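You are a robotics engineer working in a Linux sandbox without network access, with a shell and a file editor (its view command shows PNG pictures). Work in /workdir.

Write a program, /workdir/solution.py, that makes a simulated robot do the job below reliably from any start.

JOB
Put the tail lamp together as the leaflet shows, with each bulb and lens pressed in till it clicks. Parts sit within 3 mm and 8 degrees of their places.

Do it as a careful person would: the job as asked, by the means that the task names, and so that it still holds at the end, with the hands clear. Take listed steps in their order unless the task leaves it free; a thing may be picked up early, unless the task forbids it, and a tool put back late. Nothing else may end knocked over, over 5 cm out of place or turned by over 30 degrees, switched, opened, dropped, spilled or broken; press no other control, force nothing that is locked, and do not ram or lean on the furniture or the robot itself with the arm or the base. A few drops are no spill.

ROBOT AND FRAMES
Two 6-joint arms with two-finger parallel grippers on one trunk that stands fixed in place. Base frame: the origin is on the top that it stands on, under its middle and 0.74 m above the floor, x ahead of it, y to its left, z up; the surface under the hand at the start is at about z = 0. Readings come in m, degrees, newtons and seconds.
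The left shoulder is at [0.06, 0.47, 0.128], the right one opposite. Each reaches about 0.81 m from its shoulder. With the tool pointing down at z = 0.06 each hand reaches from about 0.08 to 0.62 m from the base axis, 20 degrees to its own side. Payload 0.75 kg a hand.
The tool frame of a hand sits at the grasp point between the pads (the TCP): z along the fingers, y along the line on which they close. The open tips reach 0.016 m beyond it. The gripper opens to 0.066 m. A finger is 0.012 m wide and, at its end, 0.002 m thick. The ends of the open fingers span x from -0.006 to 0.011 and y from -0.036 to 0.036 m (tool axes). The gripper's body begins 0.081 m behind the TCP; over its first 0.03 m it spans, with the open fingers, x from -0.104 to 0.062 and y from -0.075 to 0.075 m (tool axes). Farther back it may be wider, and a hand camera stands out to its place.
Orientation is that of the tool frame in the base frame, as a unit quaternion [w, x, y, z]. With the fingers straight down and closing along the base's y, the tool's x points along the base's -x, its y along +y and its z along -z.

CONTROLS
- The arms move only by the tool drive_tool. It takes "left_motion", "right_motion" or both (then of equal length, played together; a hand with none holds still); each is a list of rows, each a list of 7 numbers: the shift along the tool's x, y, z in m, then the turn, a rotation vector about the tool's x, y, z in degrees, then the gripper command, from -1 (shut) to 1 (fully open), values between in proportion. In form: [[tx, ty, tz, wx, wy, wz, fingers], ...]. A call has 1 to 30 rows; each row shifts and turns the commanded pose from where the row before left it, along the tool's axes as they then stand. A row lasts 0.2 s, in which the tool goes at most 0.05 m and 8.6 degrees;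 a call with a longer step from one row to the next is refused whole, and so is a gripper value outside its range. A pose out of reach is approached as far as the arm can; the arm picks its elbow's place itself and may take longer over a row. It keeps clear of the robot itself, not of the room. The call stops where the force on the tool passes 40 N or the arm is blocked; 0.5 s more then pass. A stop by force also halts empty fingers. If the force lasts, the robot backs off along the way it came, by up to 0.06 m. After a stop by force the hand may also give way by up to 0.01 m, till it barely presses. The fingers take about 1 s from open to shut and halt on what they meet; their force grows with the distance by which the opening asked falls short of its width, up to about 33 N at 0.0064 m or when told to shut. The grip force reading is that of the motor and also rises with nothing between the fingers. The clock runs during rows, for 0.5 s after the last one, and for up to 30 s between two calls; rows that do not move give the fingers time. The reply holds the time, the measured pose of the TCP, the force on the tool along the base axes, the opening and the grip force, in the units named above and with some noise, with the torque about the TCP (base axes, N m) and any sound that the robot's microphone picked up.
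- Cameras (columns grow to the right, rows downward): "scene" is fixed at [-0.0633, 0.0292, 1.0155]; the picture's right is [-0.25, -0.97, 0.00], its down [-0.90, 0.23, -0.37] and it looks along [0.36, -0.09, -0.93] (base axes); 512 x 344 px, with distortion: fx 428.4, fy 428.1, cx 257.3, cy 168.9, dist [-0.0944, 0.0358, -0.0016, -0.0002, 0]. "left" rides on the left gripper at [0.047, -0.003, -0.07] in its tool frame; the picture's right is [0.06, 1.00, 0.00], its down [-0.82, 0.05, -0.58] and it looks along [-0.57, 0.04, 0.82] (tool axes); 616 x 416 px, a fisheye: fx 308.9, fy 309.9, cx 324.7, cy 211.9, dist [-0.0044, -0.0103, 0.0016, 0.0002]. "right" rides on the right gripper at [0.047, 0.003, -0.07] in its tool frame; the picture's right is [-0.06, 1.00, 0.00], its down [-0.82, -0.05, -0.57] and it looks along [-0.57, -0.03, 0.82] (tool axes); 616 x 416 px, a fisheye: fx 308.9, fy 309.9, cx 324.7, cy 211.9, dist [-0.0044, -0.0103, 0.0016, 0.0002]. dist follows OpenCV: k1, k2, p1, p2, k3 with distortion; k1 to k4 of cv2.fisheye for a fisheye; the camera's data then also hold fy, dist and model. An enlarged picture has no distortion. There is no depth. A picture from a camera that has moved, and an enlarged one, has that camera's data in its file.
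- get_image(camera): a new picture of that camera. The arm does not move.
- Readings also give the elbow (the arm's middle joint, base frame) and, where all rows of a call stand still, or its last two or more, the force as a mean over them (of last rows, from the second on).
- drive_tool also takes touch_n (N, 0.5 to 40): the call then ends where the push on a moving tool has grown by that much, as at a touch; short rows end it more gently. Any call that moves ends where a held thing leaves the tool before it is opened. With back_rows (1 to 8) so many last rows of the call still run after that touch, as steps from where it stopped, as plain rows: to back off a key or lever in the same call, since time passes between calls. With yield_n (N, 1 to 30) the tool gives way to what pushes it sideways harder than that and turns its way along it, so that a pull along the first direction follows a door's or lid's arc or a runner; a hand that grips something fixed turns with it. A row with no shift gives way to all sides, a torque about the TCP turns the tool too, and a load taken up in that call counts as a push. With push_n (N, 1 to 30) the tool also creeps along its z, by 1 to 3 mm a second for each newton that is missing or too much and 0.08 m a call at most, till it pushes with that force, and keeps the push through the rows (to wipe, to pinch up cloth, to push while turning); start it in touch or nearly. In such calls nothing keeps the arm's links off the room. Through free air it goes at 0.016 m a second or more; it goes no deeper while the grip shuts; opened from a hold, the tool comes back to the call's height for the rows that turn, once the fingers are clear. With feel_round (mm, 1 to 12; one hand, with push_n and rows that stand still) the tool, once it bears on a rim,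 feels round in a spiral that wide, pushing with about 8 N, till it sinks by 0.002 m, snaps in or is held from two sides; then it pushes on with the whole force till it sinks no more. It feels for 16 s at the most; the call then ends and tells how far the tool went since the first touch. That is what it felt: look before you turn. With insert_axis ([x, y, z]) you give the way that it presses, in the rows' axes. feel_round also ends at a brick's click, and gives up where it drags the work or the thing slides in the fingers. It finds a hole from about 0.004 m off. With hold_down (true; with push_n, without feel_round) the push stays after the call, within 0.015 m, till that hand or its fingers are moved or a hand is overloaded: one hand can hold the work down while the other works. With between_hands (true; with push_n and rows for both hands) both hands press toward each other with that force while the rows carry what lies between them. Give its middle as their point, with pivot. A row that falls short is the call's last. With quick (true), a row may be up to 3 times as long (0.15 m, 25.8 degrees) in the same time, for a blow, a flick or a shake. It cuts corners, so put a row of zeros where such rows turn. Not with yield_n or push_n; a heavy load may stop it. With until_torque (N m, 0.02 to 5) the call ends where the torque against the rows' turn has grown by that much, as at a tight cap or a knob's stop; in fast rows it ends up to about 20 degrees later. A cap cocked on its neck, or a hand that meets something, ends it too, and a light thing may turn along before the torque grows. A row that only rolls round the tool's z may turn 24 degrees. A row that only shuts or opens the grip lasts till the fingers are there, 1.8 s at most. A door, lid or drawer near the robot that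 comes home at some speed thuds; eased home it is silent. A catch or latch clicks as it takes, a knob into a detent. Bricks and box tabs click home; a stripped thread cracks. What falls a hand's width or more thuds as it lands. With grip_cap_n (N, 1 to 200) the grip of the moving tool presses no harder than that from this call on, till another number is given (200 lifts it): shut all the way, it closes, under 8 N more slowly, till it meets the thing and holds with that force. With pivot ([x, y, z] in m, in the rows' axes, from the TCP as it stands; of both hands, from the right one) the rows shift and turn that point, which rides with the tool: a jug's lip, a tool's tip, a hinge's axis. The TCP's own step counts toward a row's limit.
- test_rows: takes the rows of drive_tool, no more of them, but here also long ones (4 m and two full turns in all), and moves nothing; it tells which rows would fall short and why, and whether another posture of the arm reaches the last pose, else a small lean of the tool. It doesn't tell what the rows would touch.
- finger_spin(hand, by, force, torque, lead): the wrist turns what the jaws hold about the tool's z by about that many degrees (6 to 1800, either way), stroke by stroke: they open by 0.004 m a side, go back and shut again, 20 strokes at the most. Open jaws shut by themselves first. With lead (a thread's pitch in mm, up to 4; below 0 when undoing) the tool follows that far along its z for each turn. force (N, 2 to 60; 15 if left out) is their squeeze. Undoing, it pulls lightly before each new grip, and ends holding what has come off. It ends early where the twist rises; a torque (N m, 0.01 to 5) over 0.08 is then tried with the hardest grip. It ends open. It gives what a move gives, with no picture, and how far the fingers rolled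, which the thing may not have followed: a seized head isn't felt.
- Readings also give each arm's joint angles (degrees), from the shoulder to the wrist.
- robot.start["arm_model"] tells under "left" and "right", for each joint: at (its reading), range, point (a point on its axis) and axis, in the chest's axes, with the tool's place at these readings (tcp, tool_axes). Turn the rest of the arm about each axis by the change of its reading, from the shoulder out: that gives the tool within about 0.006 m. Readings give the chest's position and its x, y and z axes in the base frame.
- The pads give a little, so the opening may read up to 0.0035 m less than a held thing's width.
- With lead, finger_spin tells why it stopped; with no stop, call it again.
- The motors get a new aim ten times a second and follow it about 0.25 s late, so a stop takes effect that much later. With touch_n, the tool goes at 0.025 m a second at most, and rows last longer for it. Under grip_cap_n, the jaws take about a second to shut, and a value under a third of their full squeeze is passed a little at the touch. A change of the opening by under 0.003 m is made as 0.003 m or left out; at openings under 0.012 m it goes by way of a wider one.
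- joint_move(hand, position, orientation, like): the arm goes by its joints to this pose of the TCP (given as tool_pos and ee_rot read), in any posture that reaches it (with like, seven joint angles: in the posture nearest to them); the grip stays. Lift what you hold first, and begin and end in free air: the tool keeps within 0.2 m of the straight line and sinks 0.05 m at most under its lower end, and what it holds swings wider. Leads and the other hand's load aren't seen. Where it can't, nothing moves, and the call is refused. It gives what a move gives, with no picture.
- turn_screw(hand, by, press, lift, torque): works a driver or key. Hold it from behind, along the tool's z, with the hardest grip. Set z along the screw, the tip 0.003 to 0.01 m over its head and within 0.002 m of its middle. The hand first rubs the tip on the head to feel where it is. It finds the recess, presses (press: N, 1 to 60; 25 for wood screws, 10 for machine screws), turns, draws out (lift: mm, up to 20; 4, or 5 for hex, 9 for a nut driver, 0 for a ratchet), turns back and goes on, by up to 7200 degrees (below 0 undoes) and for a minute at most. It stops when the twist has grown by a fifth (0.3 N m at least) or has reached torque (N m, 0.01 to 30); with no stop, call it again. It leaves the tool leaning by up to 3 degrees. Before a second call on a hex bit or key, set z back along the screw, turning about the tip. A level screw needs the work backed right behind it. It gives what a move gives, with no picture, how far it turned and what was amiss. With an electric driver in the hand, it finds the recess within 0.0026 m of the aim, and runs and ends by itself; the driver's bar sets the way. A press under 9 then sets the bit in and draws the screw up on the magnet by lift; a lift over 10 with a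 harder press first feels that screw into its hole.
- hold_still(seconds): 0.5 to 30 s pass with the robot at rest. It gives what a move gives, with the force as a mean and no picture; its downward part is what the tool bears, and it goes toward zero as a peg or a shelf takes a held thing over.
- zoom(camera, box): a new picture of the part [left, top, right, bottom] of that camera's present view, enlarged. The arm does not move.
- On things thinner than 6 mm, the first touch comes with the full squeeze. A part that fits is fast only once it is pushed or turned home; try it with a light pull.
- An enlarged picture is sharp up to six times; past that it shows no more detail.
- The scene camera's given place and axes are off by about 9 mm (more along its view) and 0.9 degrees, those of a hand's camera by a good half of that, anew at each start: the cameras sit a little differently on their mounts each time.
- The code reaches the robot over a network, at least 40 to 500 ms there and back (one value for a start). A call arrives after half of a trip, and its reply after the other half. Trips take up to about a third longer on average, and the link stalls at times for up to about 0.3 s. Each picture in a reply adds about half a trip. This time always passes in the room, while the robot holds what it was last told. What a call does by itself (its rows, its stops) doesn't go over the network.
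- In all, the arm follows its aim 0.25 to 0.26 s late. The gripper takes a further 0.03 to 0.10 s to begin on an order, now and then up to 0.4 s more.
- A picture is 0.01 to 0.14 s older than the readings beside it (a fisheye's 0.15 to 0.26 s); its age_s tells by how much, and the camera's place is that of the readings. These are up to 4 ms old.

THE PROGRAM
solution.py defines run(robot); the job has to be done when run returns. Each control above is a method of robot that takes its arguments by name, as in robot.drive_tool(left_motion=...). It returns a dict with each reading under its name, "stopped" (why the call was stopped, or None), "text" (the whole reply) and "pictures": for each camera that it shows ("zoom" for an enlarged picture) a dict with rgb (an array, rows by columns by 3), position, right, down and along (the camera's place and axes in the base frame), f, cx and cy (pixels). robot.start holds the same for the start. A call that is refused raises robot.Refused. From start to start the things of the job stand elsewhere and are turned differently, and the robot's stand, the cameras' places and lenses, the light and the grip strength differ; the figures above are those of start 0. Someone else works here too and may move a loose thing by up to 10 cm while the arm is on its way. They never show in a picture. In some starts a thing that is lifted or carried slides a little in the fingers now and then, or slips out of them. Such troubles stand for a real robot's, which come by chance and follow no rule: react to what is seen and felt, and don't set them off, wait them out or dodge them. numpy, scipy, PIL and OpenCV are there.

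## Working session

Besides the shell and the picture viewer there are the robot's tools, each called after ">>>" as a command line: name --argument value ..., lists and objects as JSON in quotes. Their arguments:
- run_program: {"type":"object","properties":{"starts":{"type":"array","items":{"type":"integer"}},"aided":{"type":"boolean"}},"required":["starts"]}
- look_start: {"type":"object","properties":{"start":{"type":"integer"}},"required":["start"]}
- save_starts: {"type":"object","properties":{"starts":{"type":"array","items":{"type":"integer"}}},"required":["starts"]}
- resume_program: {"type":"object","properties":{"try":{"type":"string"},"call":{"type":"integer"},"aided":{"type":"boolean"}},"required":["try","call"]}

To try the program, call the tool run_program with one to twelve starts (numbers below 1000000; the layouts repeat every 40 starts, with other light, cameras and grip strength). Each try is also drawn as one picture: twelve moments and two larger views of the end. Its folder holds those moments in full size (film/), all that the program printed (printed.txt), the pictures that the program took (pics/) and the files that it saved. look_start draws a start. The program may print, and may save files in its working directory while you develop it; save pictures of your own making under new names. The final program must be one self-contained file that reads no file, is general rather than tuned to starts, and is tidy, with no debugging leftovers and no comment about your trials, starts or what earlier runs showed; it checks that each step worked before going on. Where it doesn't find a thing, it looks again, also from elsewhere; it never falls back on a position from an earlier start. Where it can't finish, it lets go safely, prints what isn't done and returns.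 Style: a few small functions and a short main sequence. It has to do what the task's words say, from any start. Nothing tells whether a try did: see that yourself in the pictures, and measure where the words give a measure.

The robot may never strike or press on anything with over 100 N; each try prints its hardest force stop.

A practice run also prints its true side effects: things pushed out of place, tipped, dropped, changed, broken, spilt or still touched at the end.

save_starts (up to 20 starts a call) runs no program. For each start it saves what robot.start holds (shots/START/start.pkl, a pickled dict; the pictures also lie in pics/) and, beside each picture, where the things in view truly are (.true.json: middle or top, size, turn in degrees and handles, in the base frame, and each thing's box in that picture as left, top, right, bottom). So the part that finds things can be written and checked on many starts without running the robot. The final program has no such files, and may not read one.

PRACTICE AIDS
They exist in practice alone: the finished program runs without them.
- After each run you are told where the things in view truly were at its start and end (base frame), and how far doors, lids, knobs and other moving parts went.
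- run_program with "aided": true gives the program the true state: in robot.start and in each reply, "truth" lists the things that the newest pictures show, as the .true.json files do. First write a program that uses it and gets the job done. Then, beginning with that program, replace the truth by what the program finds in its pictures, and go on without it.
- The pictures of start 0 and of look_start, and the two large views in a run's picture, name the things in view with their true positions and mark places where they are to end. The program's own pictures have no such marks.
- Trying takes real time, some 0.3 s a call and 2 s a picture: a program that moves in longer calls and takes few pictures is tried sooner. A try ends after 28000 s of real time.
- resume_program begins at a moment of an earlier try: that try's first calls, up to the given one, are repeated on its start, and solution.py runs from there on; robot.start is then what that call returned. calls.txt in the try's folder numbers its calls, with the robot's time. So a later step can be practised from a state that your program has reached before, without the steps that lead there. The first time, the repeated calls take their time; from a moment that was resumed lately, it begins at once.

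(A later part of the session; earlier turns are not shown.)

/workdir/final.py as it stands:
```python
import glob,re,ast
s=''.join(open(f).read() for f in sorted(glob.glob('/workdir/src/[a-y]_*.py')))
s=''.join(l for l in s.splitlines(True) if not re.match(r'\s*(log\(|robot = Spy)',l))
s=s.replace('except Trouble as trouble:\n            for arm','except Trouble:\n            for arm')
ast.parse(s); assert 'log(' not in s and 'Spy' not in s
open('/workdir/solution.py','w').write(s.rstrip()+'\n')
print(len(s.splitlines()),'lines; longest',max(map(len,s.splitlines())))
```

```bash
cd /workdir && cat src/f_find.py src/e_bench.py
```

```text
# ---------------------------------------------------------------- finding things

LEVEL = np.array([10, 10, 1, 0.4, 0.4, 6])                   # the slack of a thing that stands on the table
LOOSE = np.array([15, 15, 15, 3, 3, 5])                      # the same, seen by a camera whose pose is in doubt
FREE = np.array([5, 5, 5, 15, 15, 8])                        # that of a thing that may lie at any slant


def turned(pose, yaws):
    return [shift(*pose[:3, 3]) @ turn('z', yaw) @ frame(pose[:3, :3]) for yaw in yaws]


def levelled(pose):
    return shift(*pose[:2, 3]) @ turn('z', heading(pose[:, 0]))


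def best_fit(views, shape, guesses, slack, others=(), reaches=(6, 4, 2.5, 1.2, 0.6), **options):
    """The best fit from several guesses, each tried with a long and a short first reach."""
    return max((fit(views, shape, guess, slack, others, reaches[first:], **options)
                for guess in guesses for first in (0, 2)[:len(reaches) // 2]), key=lambda f: f.quality)


def unless_beaten(usual, unusual, margin):
    return unusual if unusual.quality > usual.quality + margin else usual


def find_fixture(view, shape, guess, span, yaws, slack, cell):
    """Searches for a thing round a guess, then fits it; the quality is that of the search."""
    best = search(view, shape, turned(guess, yaws), span, cell)[0]
    guesses = best.pose @ shift(*np.c_[np.zeros(3), np.eye(3), -np.eye(3)] * slack[:3, None] / 2)
    return Fit(best_fit([view], shape, guesses, slack, (), np.array([2.4, 1.5, 1.2, 0.4]) * cell).pose, best.quality)


def calibrate_mount(bench, arm):
    """Finds where the camera really sits by looking at the open fingers."""
    view, shape = bench.look(arm, apply(arm.tool, (0, 0, 10)), 46), Shape(fingers(WIDEST), 1.5)
    view.pose, view.arms, camera = arm.mount, (), arm.mount
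    guesses = [camera @ shift(*off) @ inv(camera) for off in product((-6, 0, 6), (-6, 0, 6), (-14, 0, 14))]
    found = best_fit([view], shape, guesses, np.array([3, 3, 8, 0.3, 0.3, 0.3]), axes=camera)
    arm.mount = inv(found.pose) @ camera
    log('mount', arm.name, found.quality, untwist(inv(camera) @ arm.mount))


def calibrate_joints(bench, sightings, mounts):
    """Finds the joints' zeros and the housing's pose that agree best with how the hands' cameras saw the housing."""
    def errors(x):
        housing = shift(*x[24:26]) @ turn('z', x[26])
        misses = [untwist(inv(housing) @ arm.fk(read + x[k:k + 6]) @ twist(x[k + 6:k + 12]) @ mounts[k // 12] @ seen)
                  / (0.5, 0.5, 0.5, 0.2, 0.2, 0.2) for arm, read, seen in sightings for k in [12 * bench.arms.index(arm)]]
        return np.r_[np.ravel(misses), x[:24] / np.tile([2] * 6 + [0.4] * 6, 2)]

    x = least_squares(errors, np.r_[np.zeros(24), bench.housing[:2, 3], heading(bench.housing[:, 0])], loss='soft_l1').x
    for arm, mount, own in zip(bench.arms, mounts, x[:24].reshape(2, 12)):
        arm.zero, arm.usual_zero, arm.mount = own[:6], own[:6], twist(own[6:]) @ mount
    bench.things['housing'] = HOUSING, shift(*x[24:26]) @ turn('z', x[26])
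    log('calibrated', x, np.sqrt((errors(x)[:-24].reshape(-1, 6) ** 2).mean(0)))


def calibrate(bench):
    """Each hand looks at the housing from several sides."""
    sightings, mounts = [], [arm.mount for arm in bench.arms]
    sides = (0, 0, 40, 260), (-90, -25, 40, 200), (90, -30, 20, 220), (180, 25, 60, 190), (-90, 40, -30, 190)
    for arm in bench.arms:
        for yaw, lean, y, distance in sides:
            point, wanted = apply(bench.housing, (0, y * arm.side, 25)), turn('z', yaw * arm.side) @ turn('y', lean) @ DOWN
            bench.vantage(arm, point, distance, lambda way, q: norm(untwist(inv(wanted) @ arm.fk(q))[3:]))
            view = bench.look(arm, point, 130)
            found = find_fixture(view, HOUSING, bench.housing, 60, range(-9, 10, 3), LOOSE, 2.5)
            log('housing', arm.name, found.quality, untwist(inv(bench.housing) @ found.pose), view=view, pose=found.pose)
            if found.quality > 0.5:
                sightings.append((arm, arm.read, inv(view.pose) @ found.pose))
                calibrate_joints(bench, sightings, mounts)
        bench.park(arm)
        if not any(seer is arm for seer, _, _ in sightings):
            raise Trouble('did not find the housing')


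def true_up(bench, arm, view):
    """Corrects an arm's pose, and that of a view by its camera, by where the view shows the housing; tells if it does.

    The first correction after a travel may be large, later ones only small.
    """
    is_first = (arm.zero == arm.usual_zero).all()
    axes, slack = shift(*apply(view.pose, (0, 0, 80))), np.repeat((2, 0.7) if is_first else (1, 0.3), 3)
    offsets = [np.zeros(6), *bench.random.normal(0, 1.2, (12 * is_first, 6))]
    fits = [best_fit([view], HOUSING, [axes @ twist(off * slack) @ inv(axes) @ bench.housing], slack, bench.bodies('housing'),
                     (4, 2.5, 2.5, 1.2, 0.6), axes=axes) for off in offsets]
    found = max(fits, key=lambda f: f.quality - 0.01 * norm(untwist(inv(axes) @ f.pose @ inv(bench.housing) @ axes) / slack) ** 2)
    log('trued', found.quality, untwist(inv(bench.housing) @ found.pose), view=view, pose=found.pose)
    if found.quality > 0.5:
        arm.zero = arm.ik(bench.housing @ inv(found.pose) @ arm.tool) - arm.read
        view.pose, view.arms = arm.tool @ arm.mount, bench.screens(arm)
    return found.quality > 0.5


def rib_bonus(views, part, pose):
    """Above zero if ribs show along the x of a lens's top in this pose, below zero if the top is seen without them."""
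    half, view = part.shape.corners.max(0), max(views, key=lambda view: unit(view.eye - pose[:3, 3]) @ pose[:3, 2])
    if not part.is_lens or angle(view.eye - apply(pose, (0, 0, half[2])), pose[:3, 2]) > 45:
        return 0
    top = np.stack(np.broadcast_arrays(np.arange(-18, 19), np.arange(6 - half[1], half[1] - 6, 0.5)[:, None], half[2]), -1)
    tones, level = view.tones(view.project(apply(pose, top)), max(0.7, 0.4 * view.scale(pose[:3, 3])))
    contrast = np.percentile(abs(np.median(np.gradient(tones[..., 0], axis=0) / level, axis=1)), 70)
    return np.interp(contrast, (0.005, 0.04), (-0.1, 0.1))


def spot(bench, view, part, point, span, lie):
    """The places within span of a point where the view shows a part like this one that lies so, the likeliest first."""
    yaws = np.arange(0, part.period if abs(lie[2, 2]) > 0.99 else 360, 15 if part.is_bulb else 7.5)
    poses = shift(*point[:2]) @ turn('z', yaws) @ lie
    others = [body for name, body in bench.things.items()
              if name not in (part.name, 'housing', 'rack') and (name not in bench.fitted or body[0] is part.shape)]
    places, white = [], np.median(view.rgb[::8, ::8], (0, 1))
    for pose, quality in search(view, part.shape, poses, span, 1.3 if part.is_bulb else 2):
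        middle = apply(pose, part.shape.middle)
        inside = middle + (apply(pose, part.shape.points) - middle) * 0.7
        rgb = (view.rgb[tuple(np.clip(view.project(inside), 0, view.size - 1).astype(int).T[::-1])] + 5) / white
        tints = -np.diff(rgb) / rgb.sum(1, keepdims=True)
        tint = np.median(tints[tints.sum(1) >= np.median(tints.sum(1))], 0)
        sight = view.eye, unit(middle - view.eye)[None]
        if np.isinf(cast(others, *sight)[0][0]):
            likelihood = 1 if cast([bench.things['housing']], *sight)[1][0] in ('table', 'wood') else 0.75
            places.append(Fit(pose, quality * likelihood * (1 - 0.5 * min(1, (norm(tint - part.tint) / 0.3) ** 2))))
    return sorted(places, key=lambda f: -f.quality)


def overlook(bench, part, point, lies):
    """Looks down on a point with a hand's camera; gives the arm, and the likeliest poses of a part near there."""
    arm = bench.arms[int(point[1] < 0)]
    bench.park(bench.other(arm))
    bench.vantage(arm, point, 200, lambda way, q: angle(way, (0, 0, -1)))
    view = bench.look(arm, point, 160)
    places = [place for lie in lies for place in spot(bench, view, part, point, 120, lie)[:2] if place.quality > 0.3]
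    if len(lies) > 1:
        places = [Fit(found.pose, 0.8 * found.quality + 0.2 * place.quality) for place in places
                  for found in [best_fit([view], part.shape, [place.pose], FREE, bench.bodies(part.name))]]
    places.sort(key=lambda f: -f.quality)
    log('spot', part.name, len(lies), [(round(float(f.quality), 2), round(norm(apply(f.pose, part.shape.middle) - point))) for f in places[:5]], view=view, places=[tuple(f) for f in places])
    if not places or places[0].quality < 0.5:
        raise Trouble(f'the {part.name} is not here')
    return arm, [place.pose for place in places[:5 if len(lies) > 1 else 1]]


def examine(bench, part, views, poses, fallen):
    """The pose of a part that agrees best with close views of it."""
    others, sight = bench.bodies(part.name), unit(apply(poses[0], part.shape.middle) - views[0].eye)
    if part.is_bulb:
        poses = poses + [pose @ shift(z=part.grip) @ turn('y', 180) @ shift(z=-part.grip) for pose in poses[:2]]
    if fallen or part.is_bulb:
        poses = [shift(*sight / sight[2] * rise) @ pose for pose in poses for rise in ((-8, 0, 8) if fallen else (0, 10))]
    slack = FREE if fallen or part.is_bulb else LEVEL
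    fits = [best_fit(views, part.shape, [pose], slack, others, play=2) for pose in poses]
    found = max(fits, key=lambda f: f.quality + max(rib_bonus(views, part, f.pose @ turn('z', yaw)) for yaw in (0, 90)))
    yaws = range(0, 180, 20) if part.is_bulb else range(0, 180, part.period)
    fits = [best_fit(views, part.shape, [found.pose @ turn('z', yaw)], slack, others, (4, 2.5, 1.2, 0.6), play=2) for yaw in yaws]
    return max(fits, key=lambda f: f.quality + rib_bonus(views, part, f.pose))


def is_sunk(bench, part, pose):
    """Whether a part in this pose would be sunk in the rack or under the housing's floor."""
    return clearance([(part.shape, pose)], [bench.things['rack'], (HOUSING_BASE, bench.housing)]) < -3


def inspect(bench, part, point, fallen):
    """Looks for a part near a point, and finds how it lies; gives the views that show it."""
    for _ in range(2):
        arm, poses = overlook(bench, part, point, [part.resting(), *(part.tumbles() if fallen else ())])
        before, point = point, apply(poses[0], part.shape.middle)
        if norm((point - before)[:2]) < 40:
            break
    views, known = [bench.look(arm, point, part.shape.radius + 20)], bench.pose(part)
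    if fallen or part.is_bulb:
        sight, length = unit(point - views[0].eye), poses[0][:3, 2] * part.is_bulb
        bench.put(part, poses[0])
        bench.vantage(arm, point, 140 + part.shape.radius,
                      lambda way, q: abs(angle(way, sight) - 40) + 30 * abs(way @ length), part.shape.radius)
        views.append(bench.look(arm, point, part.shape.radius + 20))
    found = examine(bench, part, views, poses, fallen)
    ribs = rib_bonus(views, part, found.pose)
    log('examined', part.name, found.quality, ribs, apply(found.pose, part.shape.middle), found.pose[2, :3], views=views, pose=found.pose, poses=poses, fallen=fallen)
    if found.quality < (0.7 if fallen or part.is_bulb else 0.8) or ribs < 0 or is_sunk(bench, part, found.pose):
        bench.put(part, known)
        raise Trouble(f'this is not the {part.name}')
    bench.put(part, found.pose)
    return views


def scan(bench):
    """Enlarged views of the whole table by the scene's camera, each with its middle."""
    for arm in bench.arms:
        bench.park(arm)
    return [(bench.look(None, point, 230), point) for point in np.array(list(product((100, 400), (-340, 0, 340), [0])))]


def change(view, earlier, point):
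    """How much two views by the scene's camera differ round a point."""
    pixels = view.project(point + grid(range(-15, 16, 2), range(-15, 16, 2), 0))
    (now, level), (then, _) = (each.tones(pixels, 2 * view.scale(point)) for each in (view, earlier))
    return (norm(now - then, axis=2) / level).max()


def sightings(bench, part, tiles):
    """Where a scan shows a part's like, the likeliest first; less likely is a fixture, or what the first scan showed just so."""
    places = []
    for (view, point), (earlier, _) in zip(tiles, bench.first_scan):
        for pose, quality in spot(bench, view, part, point, 190, part.resting()):
            novelty = np.interp(change(view, earlier, apply(pose, part.shape.middle)), (0.1, 0.3), (0.6, 1))
            places.append(Fit(pose, quality * novelty * (1 if part.is_bulb or not is_sunk(bench, part, pose) else 0.7)))
    return sorted(places, key=lambda f: -f.quality)


def places_to_look(bench, part):
    """Where a part was last seen, then where the scene's camera shows its like, then the housing and all the table."""
    yield bench.middle(part)
    points = [apply(place.pose, part.shape.middle) for place in sightings(bench, part, scan(bench))]
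    yield from [point for n, point in enumerate(points) if all(norm(point - likelier) > 70 for likelier in points[:n])][:4]
    yield from (apply(bench.housing, (0, y, 25)) for y in (70, -70))
    yield from np.array(list(product((280, 100, 450), (400, -400, 200, -200, 0), [10])))


def find(bench, part):
    """Finds a part. One that was never gripped is looked for everywhere as it rests before it is as it may have fallen."""
    for ways in [(False, True)] if part.name in bench.handled else [(False,), (True,)]:
        for point in places_to_look(bench, part):
            for fallen in ways:
                with suppress(Trouble):
                    return inspect(bench, part, point, fallen)
    raise Trouble('did not find the ' + part.name)


def unfold(bench):
    """Takes both arms up and out of the scene camera's view."""
    for arm in bench.arms:
        arm.anchor()
        arm.follow([np.r_[arm.q[0], PARK[1:5], arm.q[5]], PARK])
        calibrate_mount(bench, arm)


def refine_fixture(bench, shape, guess, point, span, yaws):
    """Looks at a point of a thing that stands on the table with the left hand's camera; gives the thing's shape and pose."""
    bench.vantage(bench.arms[0], apply(guess, point), 330, lambda way, q: angle(way, (0.6, 0, -1)), 100)
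    view = bench.look(bench.arms[0], apply(guess, point), 260)
    found = find_fixture(view, shape, guess, span, yaws, LEVEL, 3)
    log('fixture', 'rack' if shape is RACK else 'leaflet', found.quality, untwist(inv(guess) @ found.pose), found.pose[:2, 3], view=view, pose=found.pose)
    return shape, levelled(found.pose)


def find_fixtures(bench):
    """Finds the housing, the leaflet with the wall behind it and the rack, and the errors of the arms and cameras."""
    for arm in bench.arms:
        bench.park(arm)
    view = bench.look(None, np.array((280, 0, 0)), 300)
    seen = levelled(find_fixture(view, HOUSING, shift(280), 150, range(-21, 22, 3), LEVEL, 2).pose)
    view = bench.look(None, apply(seen, (200, 0, 0)), 400)
    fits = [find_fixture(view, LEAFLET, seen @ shift(260, y), 90, range(-15, 16, 3), LEVEL, 4) for y in (-120, 0, 120)]
    leaflet = levelled(max(fits, key=lambda f: f.quality).pose)
    bench.things = {'housing': (HOUSING, seen), 'leaflet': (LEAFLET, leaflet @ shift(-30)),
                    'wall': (WALL, shift(leaflet[0, 3] + 70))}
    calibrate(bench)
    correction = bench.housing @ inv(seen)
    bench.scene.pose = correction @ bench.scene.pose
    bench.things['leaflet'] = refine_fixture(bench, LEAFLET, correction @ leaflet, (-96, 0, 0), 24, (-3, 0, 3))
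    bench.things['wall'] = WALL, shift(bench.things['leaflet'][1][0, 3] + 90)
    bench.things['rack'] = refine_fixture(bench, RACK, bench.housing @ shift(-90, 250), (0, 0, 20), 100, range(-9, 10, 3))


def find_parts(bench):
    """Finds where the parts lie; of two that are alike, the one farther left is for the left place."""
    bench.first_scan = scan(bench)
    for part in sorted(PARTS, key=lambda part: -part.shape.radius):
        bench.put(part, sightings(bench, part, bench.first_scan)[0].pose)
    log('scanned', views=[view for view, _ in bench.first_scan])
    for part in sorted(PARTS, key=lambda part: bench.middle(part)[1]):
        with suppress(Trouble):
            find(bench, part)
    for left, right in (PARTS[2:4], PARTS[5:7]):
        if bench.middle(left)[1] < bench.middle(right)[1]:
            bench.things[left.name], bench.things[right.name] = bench.things[right.name], bench.things[left.name]
    log('surveyed')


# ---------------------------------------------------------------- the bench: what is where, and ways round it

def clearance(bodies, obstacles, least=30):
    """How near the bodies come to the obstacles, if nearer than least."""
    edges = np.vstack([apply(pose, np.vstack([shape.corners, shape.points])) for shape, pose in bodies])
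    corners = np.vstack([apply(pose, shape.corners) for shape, pose in obstacles])
    for points, (shape, pose) in (*product([edges], obstacles), *product([corners], bodies)):
        near = apply(inv(pose), points[norm(points - apply(pose, shape.middle), axis=1) < shape.radius + least])
        if len(near):
            least = shape.distance(near).min(initial=least)
    return least


class Bench:
    def __init__(self, robot):
        self.link = Link(robot)
        self.arms = self.link.arms
        self.scene = View(robot.start['pictures']['scene'], given_pose(robot.start['pictures']['scene']))
        self.things = {}                                     # name: (shape, pose)
        self.handled, self.fitted = set(), set()             # the names of the parts that were gripped, and that are in
        self.first_scan, self.random = [], np.random.default_rng(0)

    @property
    def housing(self):
        return self.things['housing'][1]

    def pose(self, part):
        return self.bodies_by_name()[part.name][1]

    def middle(self, part):
        return apply(self.pose(part), part.shape.middle)

    def put(self, part, pose):
        self.things[part.name] = part.shape, pose

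    def seats(self, part, height):
        """The two poses in which a part fits its place, with its foot at this height."""
        return self.housing @ shift(0, part.y, height) @ turn('z', (0, 180))

    def home(self, part):
        return min(self.seats(part, part.seat), key=lambda seat: norm(seat - self.pose(part)))

    def other(self, arm):
        return self.arms[arm is self.arms[0]]

    def bodies_by_name(self):
        return self.things | {arm.load.part.name: (arm.load.part.shape, arm.tool @ arm.load.pose) for arm in self.arms if arm.load}

    def bodies(self, *but):
        """All things, held or not, but for those named."""
        return [body for name, body in self.bodies_by_name().items() if name not in but]

    def look(self, arm, point, radius):
        """An enlarged view of what lies within radius of a point, by an arm's camera or, with no arm, the scene's."""
        name = arm.name if arm else 'scene'
        whole = View(self.link.start['pictures'][name], arm.tool @ arm.mount) if arm else self.scene
        half = np.clip(radius * whole.scale(point), 35, whole.size.min() / 2)
        middle = np.clip(whole.project(point), half, whole.size - half)
        box = np.r_[middle - half, middle + half].round().astype(int).tolist()
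        return View(self.link.call('zoom', camera=name, box=box)['pictures']['zoom'], whole.pose, self.screens(arm))

    def screens(self, arm):
        """The bodies of the arms that may hide things from an arm's camera, or from the scene's."""
        bodies = [body for other in self.arms if other is not arm for body in other.bodies(other.q)]
        return bodies + ([(Shape(fingers(arm.gap), 99), arm.tool)] if arm else [])

    def obstacles(self, arm):
        other = self.other(arm)
        return [*ROOM, *other.bodies(other.q), *self.bodies(arm.load and arm.load.part.name)]

    def room_for(self, arm, path):
        """The least clearance of an arm and its load along a path; none at all if that is out of reach."""
        if not all(arm.reaches(q) for q in path):
            return -np.inf
        bodies = [body for q in path for body in arm.bodies(q)]
        bodies += [(arm.load.part.shape, shift(z=z) @ arm.fk(q) @ arm.load.pose) for q in path if arm.load for z in (0, -SLIDE / 2)]
        return clearance(bodies, self.obstacles(arm))

    def travel(self, arm, goal):
        """Takes the arm through free air to these joint angles, by way of another posture if need be."""
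        first, arm.zero, arm.bias = 20 * arm.adrift, arm.usual_zero, 0
        if arm.adrift or arm.tool[2, 3] > 150:
            arm.anchor()

        def room(path):
            poses = [arm.fk(q) for q in path]
            low = min(apply(tool, (0, 0, TIP))[2] for tool in poses) - min(60, arm.tool[2, 3] - 22, arm.fk(goal)[2, 3] - 22)
            return self.room_for(arm, path) if low > 0 else -np.inf

        def leg(start, end):
            return list(np.linspace(start, end, int(abs(end - start)[:5].sum() / 3 + abs(end - start)[5] / 8) + 2)[1:])

        start = np.clip(arm.q, LOW + arm.zero + 0.1, HIGH + arm.zero - 0.1)
        margin = min(12, max(0, room([goal]) - 2), self.room_for(arm, [start]) - 2)
        for attempt in range(first, 250):
            spread = min(1, attempt / 60) * np.array([25, 20, 25, 30, 30, 80])
            via = start + (goal - start) * self.random.uniform(0, 1, 6) + spread * self.random.normal((0, -0.4, -0.4, 0, 0, 0))
            stops = [via, via, goal] if attempt else [goal]
            if room(stops[:1]) > margin and room(leg(start, stops[0])) > margin and room(leg(stops[0], goal)) > margin:
                return arm.follow(stops)
        raise Trouble('found no free way')

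    def park(self, arm):
        if abs(arm.q - PARK).max() > 5:
            self.travel(arm, PARK)

    def vantage(self, arm, point, distance, cost, spare=45, others=()):
        """Moves the arm's camera to a free view of a point: the one whose line of sight and posture cost least."""
        yaw, lean, side, farther = np.array(list(product(range(0, 360, 15), range(-60, 61, 10), (-20, 0, 20), (1, 1.3, 1.7)))).T
        tools = turn('z', yaw) @ turn('x', side) @ turn('y', lean) @ DOWN
        ways = tools[:, :3, :3] @ unit(apply(arm.mount, (0, -27, 100)) - arm.mount[:3, 3])
        eyes = point - ways * distance * farther[:, None]
        postures = arm.ik(shift(*(eyes - tools[:, :3, :3] @ arm.mount[:3, 3]).T) @ tools)
        costs = abs(side) / 4 + 40 * farther + abs(postures - arm.q).max(1) / 20
        costs = {n: costs[n] + cost(ways[n], q) for n, q in enumerate(postures) if arm.reaches(q, 1.5) and ways[n, 2] < -0.3}

        def is_free(n):
            q, hidden = postures[n], cast(self.obstacles(arm), eyes[n], ways[n][None])[0] < distance * farther[n] - spare
            return not hidden and arm.fk(q)[2, 3] > 60 and clearance(arm.bodies(q), [*self.obstacles(arm), *others]) > 16

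        for _ in range(3):
            with suppress(Trouble, StopIteration):
                best = next(filter(is_free, sorted(costs, key=lambda n: costs[n] + arm.dread(postures[n]))))
                del costs[best]
                return self.travel(arm, postures[best])
        raise Trouble('found no free view')
```

```bash
cd /workdir && python3 final.py && python3 lint.py; cat src/a_geom.py src/d_arm.py
```

```text
1489 lines; longest 132
[(120, 67), (130, 4), (140, 0)]
"""Puts the tail lamp together: reflector, stop bulb, amber bulbs, stop lens, indicator lenses.

Things are found by fitting the outlines of their shapes to pictures, and the arms are calibrated on the housing.
Each part is grasped, lined up over its place under both hands' cameras, lowered in, and pressed till it is heard to snap.
Lengths are in mm, angles in degrees, and poses are 4 x 4 matrices in the base frame.
"""
from collections import namedtuple
from contextlib import suppress
from functools import cache
from itertools import product

import cv2
import numpy as np
from numpy.lib.stride_tricks import sliding_window_view
from numpy.linalg import inv, norm
from scipy.ndimage import gaussian_filter1d
from scipy.optimize import least_squares
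from scipy.spatial import ConvexHull
from scipy.spatial.transform import Rotation


# ---------------------------------------------------------------- geometry

def frame(rot=np.eye(3), pos=(0, 0, 0)):
    pose = np.eye(4)
    pose[:3, :3], pose[:3, 3] = rot, pos
    return pose


def shift(x=0, y=0, z=0):
    pose = np.zeros((*np.broadcast(x, y, z).shape, 4, 4)) + np.eye(4)
    pose[..., 0, 3], pose[..., 1, 3], pose[..., 2, 3] = x, y, z
    return pose


def turn(axis, angle):
    i, j = {'x': (1, 2), 'y': (2, 0), 'z': (0, 1)}[axis]
    pose = np.zeros((*np.shape(angle), 4, 4)) + np.eye(4)
    pose[..., i, i] = pose[..., j, j] = np.cos(np.radians(angle))
    pose[..., j, i] = np.sin(np.radians(angle))
    pose[..., i, j] = -pose[..., j, i]
    return pose


def twist(v):
    """The pose given by a shift and a rotation vector."""
    return frame(Rotation.from_rotvec(v[3:], degrees=True).as_matrix(), v[:3])


def untwist(pose):
    return np.r_[pose[:3, 3], Rotation.from_matrix(pose[:3, :3]).as_rotvec(degrees=True)]


def apply(pose, points):
    return np.asarray(points) @ pose[:3, :3].T + pose[:3, 3]


def grid(x, y, z):
    """The points with these coordinates; two of them are ranges."""
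    return np.stack(np.meshgrid(x, y, z, indexing='ij'), -1).squeeze()


def unit(v):
    return v / (norm(v, axis=-1, keepdims=True) + 1e-12)


def heading(v):
    return np.degrees(np.arctan2(v[1], v[0]))


def angle(a, b):
    return np.degrees(np.arccos(np.clip(unit(np.array(a)) @ unit(np.array(b)), -1, 1)))


DOWN = turn('y', 180)


# ---------------------------------------------------------------- the arms

LOW, HIGH = np.array([(-40, -70, 25, -165, 10, -171), (76.2, 67, 165, 165, 122, 171)])    # joint range in use
FRICTION = np.array([0.28, 0.66, 0.45, 0.1, 0.1, 0.28])      # how far a moving joint trails its aim
SAG = np.array([0, 2.36, 1.65, 2.5, 2, 0]) / 1000            # how far a joint hangs, by its lever
GIVE = np.array([1.33, 0.216, 0.252, 5.7, 1.55, 5.7]) / 1000   # how far a joint gives way, by its torque
PARK = np.array([5, -15, 90, 0, 90, 0])
SLIDE = 18                                                   # room left under a held part, which may slide in the fingers


class Trouble(Exception):
    """A step did not go as meant."""


def persist(step, bench):
    """Takes a step, and after a mishap takes it anew, four times at most."""
    for _ in range(3):
        with suppress(Trouble):
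            return step(bench)
    return step(bench)


class Link:
    """The robot's controls. Keeps both arms' readings fresh, counts the snaps that are heard, and takes a refusal as Trouble."""

    def __init__(self, robot):
        self.robot, self.start, self.snaps = robot, robot.start, 0
        self.arms = [Arm(self, 'left'), Arm(self, 'right')]

    def call(self, control, **arguments):
        try:
            reply = getattr(self.robot, control)(**arguments)
        except self.robot.Refused as refusal:
            raise Trouble(refusal) from refusal
        self.snaps += reply['text'].count('snap')
        for arm in self.arms if control != 'zoom' else ():
            arm.note(reply)
        return reply


class Arm:
    """One arm. Its true joint angles q are the read ones plus zero, which may depart from usual_zero in one posture.

    To bring the read angles to goal, the motors are given an aim that makes up for sag, for the drag of friction,
    and for the bias that is left over. Mount is the camera's pose on the tool.
    """

    def __init__(self, link, name):
        self.link, self.name, self.side = link, name, 1 if name == 'left' else -1
        self.zero, self.usual_zero, self.bias = np.zeros((3, 6))
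        self.opening, self.load, self.mishaps = WIDEST, None, []
        self.note(link.start)
        self.goal, self.aim, self.adrift = self.read, self.read, True
        self.mount = inv(self.tool) @ given_pose(link.start['pictures'][name])

    @property
    def q(self):
        return self.read + self.zero

    @property
    def tool(self):
        return self.fk(self.q)

    def links(self, q):
        upper = shift(60, 470 * self.side, 128) @ turn('z', -self.side * q[0]) @ turn('y', q[1])
        fore = upper @ shift(60, 0, 300) @ turn('y', q[2])
        wrist = fore @ shift(z=300) @ turn('z', -self.side * q[3]) @ turn('y', q[4])
        return upper, fore, wrist, wrist @ turn('z', -self.side * q[5]) @ shift(z=199.7)

    def fk(self, q):
        return self.links(q)[3]

    def ik(self, tool):
        """The joint angles for a tool pose, or for an array of them."""
        x, y, z = np.moveaxis((tool @ (0, 0, -199.7, 1))[..., :3] - (60, 470 * self.side, 128), -1, 0)
        upper = np.hypot(60, 300)
        bend = np.arccos(np.clip((x * x + y * y + z * z - upper ** 2 - 300 ** 2) / (600 * upper), -1, 1))
        pitch = np.arctan2(np.hypot(x, y), z) - np.arctan2(300 * np.sin(bend), upper + 300 * np.cos(bend))
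        swing, pitch, bend, crank = heading((x, y)), np.degrees(pitch), np.degrees(bend), heading((300, 60))
        rest = np.moveaxis(turn('y', -pitch - bend) @ turn('z', -swing) @ tool, (-2, -1), (0, 1))
        roll, tip, spin = heading(rest[:, 2]), heading((rest[2, 2], np.hypot(*rest[:2, 2]))), heading((-rest[2, 0], rest[2, 1]))
        return np.stack([-self.side * swing, pitch - crank, bend + crank, -self.side * roll, tip, -self.side * spin], -1)

    def reaches(self, q, spare=0):
        return ((LOW + spare < q - self.zero) & (q - self.zero < HIGH - spare)).all()

    def dread(self, q):
        """What it costs that joint angles are near those at which a step went wrong."""
        return sum(30 * np.exp(-norm((q - self.zero - read)[..., :5], axis=-1) / 12) for read in self.mishaps)

    def levers(self, q):
        """Each joint's torque (N mm) for a force of 1 N that the tool exerts downward."""
        upper, fore, wrist, tool = self.links(q)
        axes = [(0, 0, 1), upper[:3, 1], fore[:3, 1], -self.side * fore[:3, 2], wrist[:3, 1], -self.side * tool[:3, 2]]
        return -np.cross(axes, [(tool - link)[:3, 3] for link in (upper, upper, fore, wrist, wrist, wrist)])[:, 2]

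    def bodies(self, q, gap=None):
        upper, fore, _, tool = self.links(q)
        return [(hand_shape(round(self.gap if gap is None else gap)), tool), (FOREARM, fore), (SHOULDER_TOP, upper)]

    def note(self, reply):
        w, *xyz = reply[self.name + '_ee_rot']
        self.read = self.ik(frame(Rotation.from_quat([*xyz, w]).as_matrix(), np.array(reply[self.name + '_tool_pos']) * 1000))
        self.gap, self.reply = reply[self.name + '_finger_gap'] * 1000, reply

    def anchor(self):
        """Commands the present pose outright, so that the aim, from which all rows count, is known."""
        self.goal, self.aim = self.read, self.read - SAG * self.levers(self.read)
        pose = self.fk(self.aim)
        *xyz, w = Rotation.from_matrix(pose[:3, :3]).as_quat().tolist()
        self.link.call('joint_move', hand=self.name, position=(pose[:3, 3] / 1000).tolist(), orientation=[w, *xyz],
                       like=np.insert(self.aim, 2, 0).tolist())
        self.adrift = False

    def steps(self, start, end):
        """The rows, in mm, that turn all joints evenly from start to end."""
        count, pace = 1, 25 if self.load else 45
        while True:
            poses = [self.fk(q) for q in np.linspace(start, end, count + 1)]
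            steps = np.array([untwist(inv(a) @ b) for a, b in zip(poses, poses[1:])])
            excess = max(norm(steps[:, :3], axis=1).max() / pace, norm(steps[:, 3:], axis=1).max() / 8.4)
            if excess <= 1:
                return list(steps)
            count = int(count * excess) + 1

    def send(self, aims, **options):
        """Leads the arm's aim through these read joint angles."""
        steps = [step for pair in zip([self.aim, *aims], aims) for step in self.steps(*pair)]
        rows = [[*(step[:3] / 1000).tolist(), *step[3:].tolist(), 2 * self.opening / WIDEST - 1] for step in steps]
        for first in range(0, len(rows), 30):
            self.link.call('drive_tool', **{self.name + '_motion': rows[first:first + 30]}, **options)
            if self.reply['stopped'] or 'out of reach' in self.reply['text']:
                self.give_up(self.reply['stopped'] or 'a pose was out of reach')
        self.aim = aims[-1]

    def follow(self, path, push=0):
        """Moves through these joint angles and comes to rest, pushing down by so many N; then eases off, lest it creep on."""
        aims, drag = [], 0
        for q in path:
            drag, self.goal = np.clip(drag + (q - self.zero - self.goal) / 0.07, -1, 1), q - self.zero
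            aims.append(self.goal + (GIVE * push - SAG) * self.levers(q) + FRICTION * drag + self.bias)
        self.send(list(np.minimum(aims + aims[-1:] * 2 + [aims[-1] - FRICTION * drag], HIGH + (0.2, 2, 2, 2, 2, 2))))
        if not push and not self.adrift and norm((self.tool - self.fk(path[-1]))[:3, 3]) > 18:
            self.give_up('something is in the way')
        log('moved', self.name, push, goal=self.goal, read=self.read, aim=self.aim, drag=drag, bias=self.bias, force=self.reply[self.name + '_force'])

    def glide(self, tool, step=10, push=0):
        """Moves straight to a pose."""
        start = self.fk(self.goal + self.zero)
        way = untwist(inv(start) @ tool)
        count = int(max(norm(way[:3]), 3 * norm(way[3:])) / step) + 1
        self.follow([self.ik(start @ twist(way * k / count)) for k in range(1, count + 1)], push)

    def settle(self, tool, tolerance=0.8, run_up=(0, 0, 8), tries=4):
        """Comes to a pose with a run-up in which every joint moves, and again till the fingertips are within tolerance."""
        goal = self.ik(tool)
        back = self.ik(shift(*run_up) @ tool) - goal
        wiggle = np.copysign(np.maximum(0.5 - abs(back), 0), back)
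        for attempt in range(tries):
            self.bias = self.bias + (0.55 * (goal - self.q) if attempt else 0)
            self.follow([goal + back * k + wiggle * k * k for k in (1, 0.6, 0.3, 0.1, 0)])
            miss = ((self.tool - tool) @ (0, 0, TIP, 1))[:3]
            if norm(miss * (1, 1, 0.35)) < tolerance:
                break
            if norm(miss) > 12:
                self.give_up('something is in the way')

    def lower(self, tool, height):
        """Comes down on a pose from this height, step by step, till it is there or is held up."""
        self.settle(shift(z=height) @ tool, 2)
        error = self.tool[2, 3] - tool[2, 3] - height
        for left in range(height - 4, -1, -4):
            self.glide(shift(z=left - error) @ tool, 2)
            if self.tool[2, 3] - tool[2, 3] > left + 4:
                break

    def give_up(self, why):
        self.goal, self.aim, self.adrift, self.bias = self.read, self.read, True, 0
        self.mishaps.append(self.read)
        raise Trouble(why)

    def grip(self, opening, **options):
        self.opening = min(opening, WIDEST)
        self.send([self.aim], **options)
```

```bash
cd /workdir && cat src/b_vision.py; diff -r old/src_046 src
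```

```text
# ---------------------------------------------------------------- matching shapes to pictures

# Brightness and warmth (red less blue) of the materials that always look the same.
LOOKS = {'table': (0, 0), 'wood': (0, 1), 'wall': (-1, -0.2), 'floor': (2, 0), 'finger': (-2, 0), 'paper': (2, 0),
         'stand': (-2, 0), 'amber': (0, 3), 'red': (0, 3), 'glass': (1, -0.3), 'wire': (-2, -0.3)}


class Shape:
    """A union of convex solids, each given as a material and its corners, with points along their edges.

    Solids whose material is 'hollow' are cut out of the others instead, from the outside in.
    """

    def __init__(self, solids, spacing=3):
        self.materials = np.array([material for material, _ in solids])
        self.corners = np.vstack([corners for _, corners in solids]).astype(float)
        self.planes, ends, shares, first = [], [], [], 0
        for _, corners in solids:
            hull = ConvexHull(corners)
            self.planes.append(np.unique(hull.equations.round(5), axis=0))
            for face, side in np.argwhere(hull.neighbors > np.arange(hull.nsimplex)[:, None]):
                if hull.equations[face, :3] @ hull.equations[hull.neighbors[face, side], :3] < 0.999:
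                    a, b = np.delete(hull.simplices[face], side) + first
                    count = max(1, round(norm(self.corners[a] - self.corners[b]) / spacing))
                    ends += [(a, b)] * count
                    shares += list((np.arange(count) + 0.5) / count)
            first += len(corners)
        self.ends, self.shares = np.array(ends), np.array(shares)[:, None]
        self.on_wire = np.array([material == 'wire' for material, corners in solids for _ in corners])[self.ends[:, 0]]
        start, end = self.corners[self.ends.T]
        self.points, self.tangents = start + (end - start) * self.shares, unit(end - start)
        self.middle = (self.corners.min(0) + self.corners.max(0)) / 2
        self.radius = norm(self.corners - self.middle, axis=1).max()

    def distance(self, points):
        """About how far each point is from the shape, whose hollows count as open at the top."""
        solid, hollow = np.inf, -np.inf
        for planes, material in zip(self.planes, self.materials):
            gaps = planes[:, :3] @ points.T + planes[:, 3:]
            if material == 'hollow':
                hollow = np.maximum(hollow, -gaps[planes[:, 2] < 0.99].max(0))
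            else:
                solid = np.minimum(solid, gaps.max(0))
        return np.maximum(solid, hollow)


def cast(bodies, eye, rays):
    """The distance and the material that each ray meets first; bodies are pairs of a shape and a pose.

    Glass is met at its far side, so that what lies within it shows.
    """
    depth, material = np.full(len(rays), np.inf), np.full(len(rays), 'table', 'U12')
    for shape, pose in bodies:
        origin, local = apply(inv(pose), eye), (rays @ pose[:3, :3]).T
        spans = []
        for planes, name in zip(shape.planes, shape.materials):
            slope = planes[:, :3] @ local + 1e-12
            reach = -(planes @ np.r_[origin, 1])[:, None] / slope
            spans.append((np.where(slope < 0, reach, -np.inf).max(0), np.where(slope < 0, np.inf, reach).min(0), name))
        hollows = [span for span in spans if span[2] == 'hollow']
        for near, far, name in spans[:len(spans) - len(hollows)]:
            wall = near
            for enter, leave, _ in hollows:
                wall = np.where((enter < wall) & (wall < leave), leave, wall)
            surface = far if name == 'glass' else wall
            hit = (wall < far) & (far > 0) & (surface < depth)
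            depth[hit], material[hit] = surface[hit], np.where(wall > near, 'hollow', name)[hit]
    return depth, material


def given_pose(picture):
    u, _, vt = np.linalg.svd(np.array([picture['right'], picture['down'], picture['along']]).T)
    return frame(u @ vt, np.array(picture['position']) * 1000)


class View:
    """A picture, the pose of its camera, and the bodies of the arms as they stood."""

    def __init__(self, picture, pose, arms=()):
        self.pose, self.arms, self.rgb = pose, arms, np.asarray(picture['rgb'], np.float32)
        self.focal = np.array([picture['f'], picture.get('fy', picture['f'])])
        self.centre = np.array([picture['cx'], picture['cy']]) - 0.5
        self.fisheye, self.dist = picture.get('model') == 'fisheye', picture.get('dist', np.zeros(5))
        self.size = np.array(self.rgb.shape[1::-1])

    @property
    def eye(self):
        return self.pose[:3, 3]

    def project(self, points):
        local = apply(inv(self.pose), points)
        flat, depth = local[..., :2], local[..., 2:]
        if self.fisheye:
            angle = np.arctan2(norm(flat, axis=-1, keepdims=True), depth)
            flat = unit(flat) * angle * np.polyval([*self.dist[::-1], 1], angle ** 2)
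        else:
            k1, k2, p1, p2, k3 = self.dist
            flat = flat / np.maximum(depth, 0.01)
            square = np.minimum((flat ** 2).sum(-1, keepdims=True), 2)
            flat = flat * (np.polyval([k3, k2, k1, 1], square) + 2 * flat @ [[p2], [p1]]) + square * [p2, p1]
        return flat * self.focal + self.centre

    def shows(self, points):
        pixels = self.project(points)
        return ((pixels > 3) & (pixels < self.size - 4)).all(-1) & (unit(points - self.eye) @ self.pose[:3, 2] > 0.5)

    def scale(self, point):
        """Pixels to the mm at a point, or at each of several."""
        return norm(self.project(point + self.pose[:3, 0]) - self.project(point), axis=-1)

    def tones(self, pixels, blur):
        """Brightness, warmth and a level to measure contrast by, at these pixels."""
        rgb = cv2.GaussianBlur(128 * (self.rgb / 128) ** 1.5, (0, 0), blur)
        rgb = cv2.remap(rgb, pixels.astype(np.float32), None, cv2.INTER_CUBIC, borderMode=cv2.BORDER_REPLICATE)
        grey = rgb.mean(-1)
        return np.stack([grey, 2 * (rgb[..., 0] - rgb[..., 2])], -1), grey + 25


def outline(view, shape, pose, others=()):
    """The edge points that show between two materials: indices, sideways directions and the change of look."""
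    points = apply(pose, shape.points)
    index = np.flatnonzero(view.shows(points))
    sight = points[index] - view.eye
    depth = norm(sight, axis=1)
    side = unit(np.cross(sight, shape.tangents[index] @ pose[:3, :3].T))
    (near_a, a), (near_b, b) = (cast([(shape, pose), *others], view.eye, unit(sight + side * s)) for s in (0.1, -0.1))
    keep = (a != b) & (np.minimum(near_a, near_b) > depth - 1.5)
    look_a, look_b = (np.array([LOOKS.get(m, (np.nan, np.nan)) for m in names[keep]]).reshape(-1, 2) for names in (a, b))
    return index[keep], side[keep], np.nan_to_num(unit(look_a - look_b))


def shares(normals, sizes=1):
    """Weights that add up to 1 and make the edges of each direction count alike."""
    normals = unit(normals) * np.sqrt(sizes)
    return (normals @ inv(normals.T @ normals + np.eye(2)) * normals).sum(1) / 2


Match = namedtuple('Match', 'index pixels normal offset weight size')
Fit = namedtuple('Fit', 'pose quality')


def match(view, shape, pose, others, reach):
    """The three strongest edges of the picture within reach of each outline point.

    Normals are scaled to give mm, and size is how much of the outline's length in the picture a point stands for.
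    """
    index, side, change = outline(view, shape, pose, [*view.arms, *others])
    if not len(index):
        return Match(index, side[:, :2], side[:, :2], side, side, side[:, :1])
    points = apply(pose, shape.points[index])
    pixels = view.project(points)
    tangent = view.project(points + shape.tangents[index] @ pose[:3, :3].T * 0.1) - pixels
    size, normal = norm(tangent, axis=1, keepdims=True), unit(tangent)[:, ::-1] * (1, -1)
    scale = np.average(view.scale(points), weights=size[:, 0])
    normal *= np.sign(((view.project(points + side) - pixels) * normal).sum(1))[:, None]
    step = max(2, reach * scale) / 12
    steps, blur = np.arange(-14, 15) * step, max(0.7, 1.5 * step)
    tones, level = view.tones(pixels[:, None] + normal[:, None] * steps[:, None], blur)
    slope = np.gradient(tones, steps, axis=1) / level.mean(1)[:, None, None] * np.hypot(blur, 1) * 2.5
    edge = np.where(change.any(1)[:, None], (slope * change[:, None]).sum(2), norm(slope, axis=2))
    before, here, after = edge[:, :-2], edge[:, 1:-1], edge[:, 2:]
    peaks = np.where((here >= before) & (here > after) & (here > 0.03), here, 0)
    offset = steps[1:-1] + step * np.clip(0.5 * (before - after) / np.minimum(before - 2 * here + after, -1e-9), -1, 1)
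    best = np.arange(len(index))[:, None], np.argsort(-peaks)[:, :3]
    return Match(index, pixels, normal / scale, offset[best] / scale, np.minimum(peaks[best] / 0.15, 1), size / size.mean())


def fit(views, shape, pose, slack, others=(), reaches=(4, 2.5, 1.5, 0.7), axes=None, play=0.7):
    """Moves a shape till its outline lies on the pictures' edges; quality is the share of the outline that does.

    Slack is how far it may be expected to shift along and turn about the given axes, and play how far the other
    cameras may be off against the first. At each reach, the best of many nearby poses is kept.
    """
    axes = shift(*apply(pose, shape.middle)) if axes is None else axes

    def poses(v):
        moved = axes @ twist(v[:6] * slack) @ inv(axes) @ pose
        return [moved] + [shift(*view.pose[:3, :2] @ off * play) @ moved for view, off in zip(views[1:], v[6:].reshape(-1, 2))]

    def outline_shift(v):
        return np.concatenate([((view.project(apply(seen, shape.points[m.index])) - m.pixels) * m.normal).sum(1)
                               for view, seen, m in zip(views, poses(v), matches)])

    v, random = np.zeros(4 + 2 * len(views)), np.random.default_rng(0)
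    for reach in reaches:
        matches = [match(view, shape, seen, others, reach) for view, seen in zip(views, poses(v))]
        offset, weight = np.vstack([m.offset for m in matches]), np.vstack([m.weight for m in matches])
        if len(weight) < 12:
            return Fit(pose, 0)
        trust = np.vstack([m.weight * m.size * min(1, 60 / (1 + len(m.index))) for m in matches]) / (0.4 * reach) ** 2
        share = np.concatenate([shares(m.normal, m.size) for m in matches]) / len(views)
        prior = np.eye(len(v))
        slope = np.array([outline_shift(v + e) for e in prior * 1e-5]) * 1e5
        spread = inv(slope * share @ slope.T / (0.25 * reach) ** 2 + prior)
        nudges = random.multivariate_normal(0 * v, spread, round(10 * reach ** 2))
        nudges[0] = 0
        for width in np.array([0.3, 0.25, 0.2, 0.15, 0.15]) * max(reach, 1.5):
            error = (nudges @ slope)[..., None] - offset
            pull = trust / (1 + (error / width) ** 2) ** 2
            nudges -= np.linalg.solve(slope * pull.sum(2)[:, None] @ slope.T + prior,
                                      ((pull * error).sum(2) @ slope.T + v + nudges)[..., None])[..., 0]
        agreement = (weight / (1 + (((nudges @ slope)[..., None] - offset) / width) ** 4)).max(2) @ share
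        best = np.argmax(agreement - 0.01 * ((v + nudges) ** 2).sum(1))
        v = v + nudges[best]
    return Fit(poses(v)[0], float(agreement[best]))


def search(view, shape, poses, span, cell):
    """Slides each of the poses over the table by up to span; gives the best places as Fits, the best first."""
    middle = apply(poses[0], shape.middle)
    inner, outer = round(span / cell), round(2 * shape.radius / cell)
    axis = np.arange(-inner - outer, inner + outer + 1) * cell
    ground = middle + np.stack(np.broadcast_arrays(axis[:, None], axis, 0), -1)
    tones, level = view.tones(view.project(ground), max(0.7, 0.8 * cell * view.scale(middle)))
    free = np.isinf(cast(view.arms, view.eye, unit(ground - view.eye).reshape(-1, 3))[0]).reshape(level.shape)
    shown = cv2.erode(np.float32(free & view.shows(ground)), np.ones((5, 5)))
    slope = np.stack(np.gradient(tones, axis=(0, 1)), -1) * (3 * shown / level)[..., None, None]

    @cache
    def response(angle, *change):
        across, along = (slope @ turn('z', angle)[:2, k].astype('f') for k in (0, 1))
        edge = across @ np.float32(change) if any(change) else norm(across, axis=2)
        return np.clip((edge - 0.7 * norm(along, axis=2)) / 0.25, -0.4, 1)

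    def flattened(points):
        return (view.eye + (points - view.eye) * (middle[2] - view.eye[2]) / (points - view.eye)[:, 2:] - middle)[:, :2]

    scores = np.zeros((len(poses), 2 * inner + 1, 2 * inner + 1), 'f')
    for score, pose in zip(scores, poses):
        index, side, change = outline(view, shape, pose)
        points = apply(pose, shape.points[index])
        spots = flattened(points)
        normal = (flattened(points + shape.tangents[index] @ pose[:3, :3].T) - spots)[:, ::-1] * (1, -1)
        normal *= np.sign(((flattened(points + side) - spots) * normal).sum(1))[:, None]
        picks = np.searchsorted(np.cumsum(shares(normal * ~shape.on_wire[index, None])), (np.arange(100) + 0.5) / 100)
        for k, count in zip(*np.unique(picks[picks < len(index)], return_counts=True)):
            i, j = np.clip(np.round(spots[k] / cell).astype(int) + outer, 0, 2 * outer)
            window = response(round(heading(normal[k]) / 15) * 15, *change[k].round(1))
            score += window[i:i + len(score), j:j + len(score)] * (count / 100)
    top = 0.99 * scores.max(0) + 0.01 * cv2.GaussianBlur(scores.max(0), (0, 0), 2)
    peaks = np.argwhere((top == cv2.dilate(top, np.ones((int(shape.radius / cell / 2) * 2 + 1,) * 2))) & (top > 0.1))
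    found = [Fit(shift(*(p - inner) * cell) @ poses[scores[:, p[0], p[1]].argmax()], top[p[0], p[1]]) for p in peaks]
    return sorted(found, key=lambda f: -f.quality)[:8] or [Fit(poses[0], 0)]
diff -r old/src_046/c_shapes.py src/c_shapes.py
59c59
< HOUSING = housing_shape()
---
> HOUSING, HOUSING_BASE = housing_shape(), Shape([('wall', block(32, 119.1, 0, 20))], 20)
diff -r old/src_046/e_bench.py src/e_bench.py
23c23
<         self.random = np.random.default_rng(0)
---
>         self.first_scan, self.random = [], np.random.default_rng(0)
diff -r old/src_046/f_find.py src/f_find.py
159a160,164
> def is_sunk(bench, part, pose):
>     """Whether a part in this pose would be sunk in the rack or under the housing's floor."""
>     return clearance([(part.shape, pose)], [bench.things['rack'], (HOUSING_BASE, bench.housing)]) < -3
> 
> 
177,178c182
<     is_rack = clearance([(part.shape, found.pose)], [bench.things['rack']]) < -3
<     if found.quality < (0.7 if fallen or part.is_bulb else 0.8) or ribs < 0 or is_rack:
---
>     if found.quality < (0.7 if fallen or part.is_bulb else 0.8) or ribs < 0 or is_sunk(bench, part, found.pose):
191a196,202
> def change(view, earlier, point):
>     """How much two views by the scene's camera differ round a point."""
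>     pixels = view.project(point + grid(range(-15, 16, 2), range(-15, 16, 2), 0))
>     (now, level), (then, _) = (each.tones(pixels, 2 * view.scale(point)) for each in (view, earlier))
>     return (norm(now - then, axis=2) / level).max()
> 
> 
193,194c204,210
<     return sorted((place for view, point in tiles for place in spot(bench, view, part, point, 190, part.resting())),
<                   key=lambda f: -f.quality)
---
>     """Where a scan shows a part's like, the likeliest first; less likely is a fixture, or what the first scan showed just so."""
>     places = []
>     for (view, point), (earlier, _) in zip(tiles, bench.first_scan):
>         for pose, quality in spot(bench, view, part, point, 190, part.resting()):
>             novelty = np.interp(change(view, earlier, apply(pose, part.shape.middle)), (0.1, 0.3), (0.6, 1))
>             places.append(Fit(pose, quality * novelty * (1 if part.is_bulb or not is_sunk(bench, part, pose) else 0.7)))
>     return sorted(places, key=lambda f: -f.quality)
200c216,217
<     yield from (apply(place.pose, part.shape.middle) for place in sightings(bench, part, scan(bench))[:3])
---
>     points = [apply(place.pose, part.shape.middle) for place in sightings(bench, part, scan(bench))]
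>     yield from [point for n, point in enumerate(points) if all(norm(point - likelier) > 70 for likelier in points[:n])][:4]
253c270
<     tiles = scan(bench)
---
>     bench.first_scan = scan(bench)
255,256c272,273
<         bench.put(part, sightings(bench, part, tiles)[0].pose)
<     log('scanned', views=[view for view, _ in tiles])
---
>         bench.put(part, sightings(bench, part, bench.first_scan)[0].pose)
>     log('scanned', views=[view for view, _ in bench.first_scan])
```

```bash
cd /workdir && python3 -c "import solution; print('ok', solution.run)" && grep -n -i -E "log\(|spy|truth|pickle|open\(|resume" solution.py; cp solution.py old/solution_final_048.py; cp -r src old/src_048
```

```text
ok <function run at 0x7f0ee30182c0>
```

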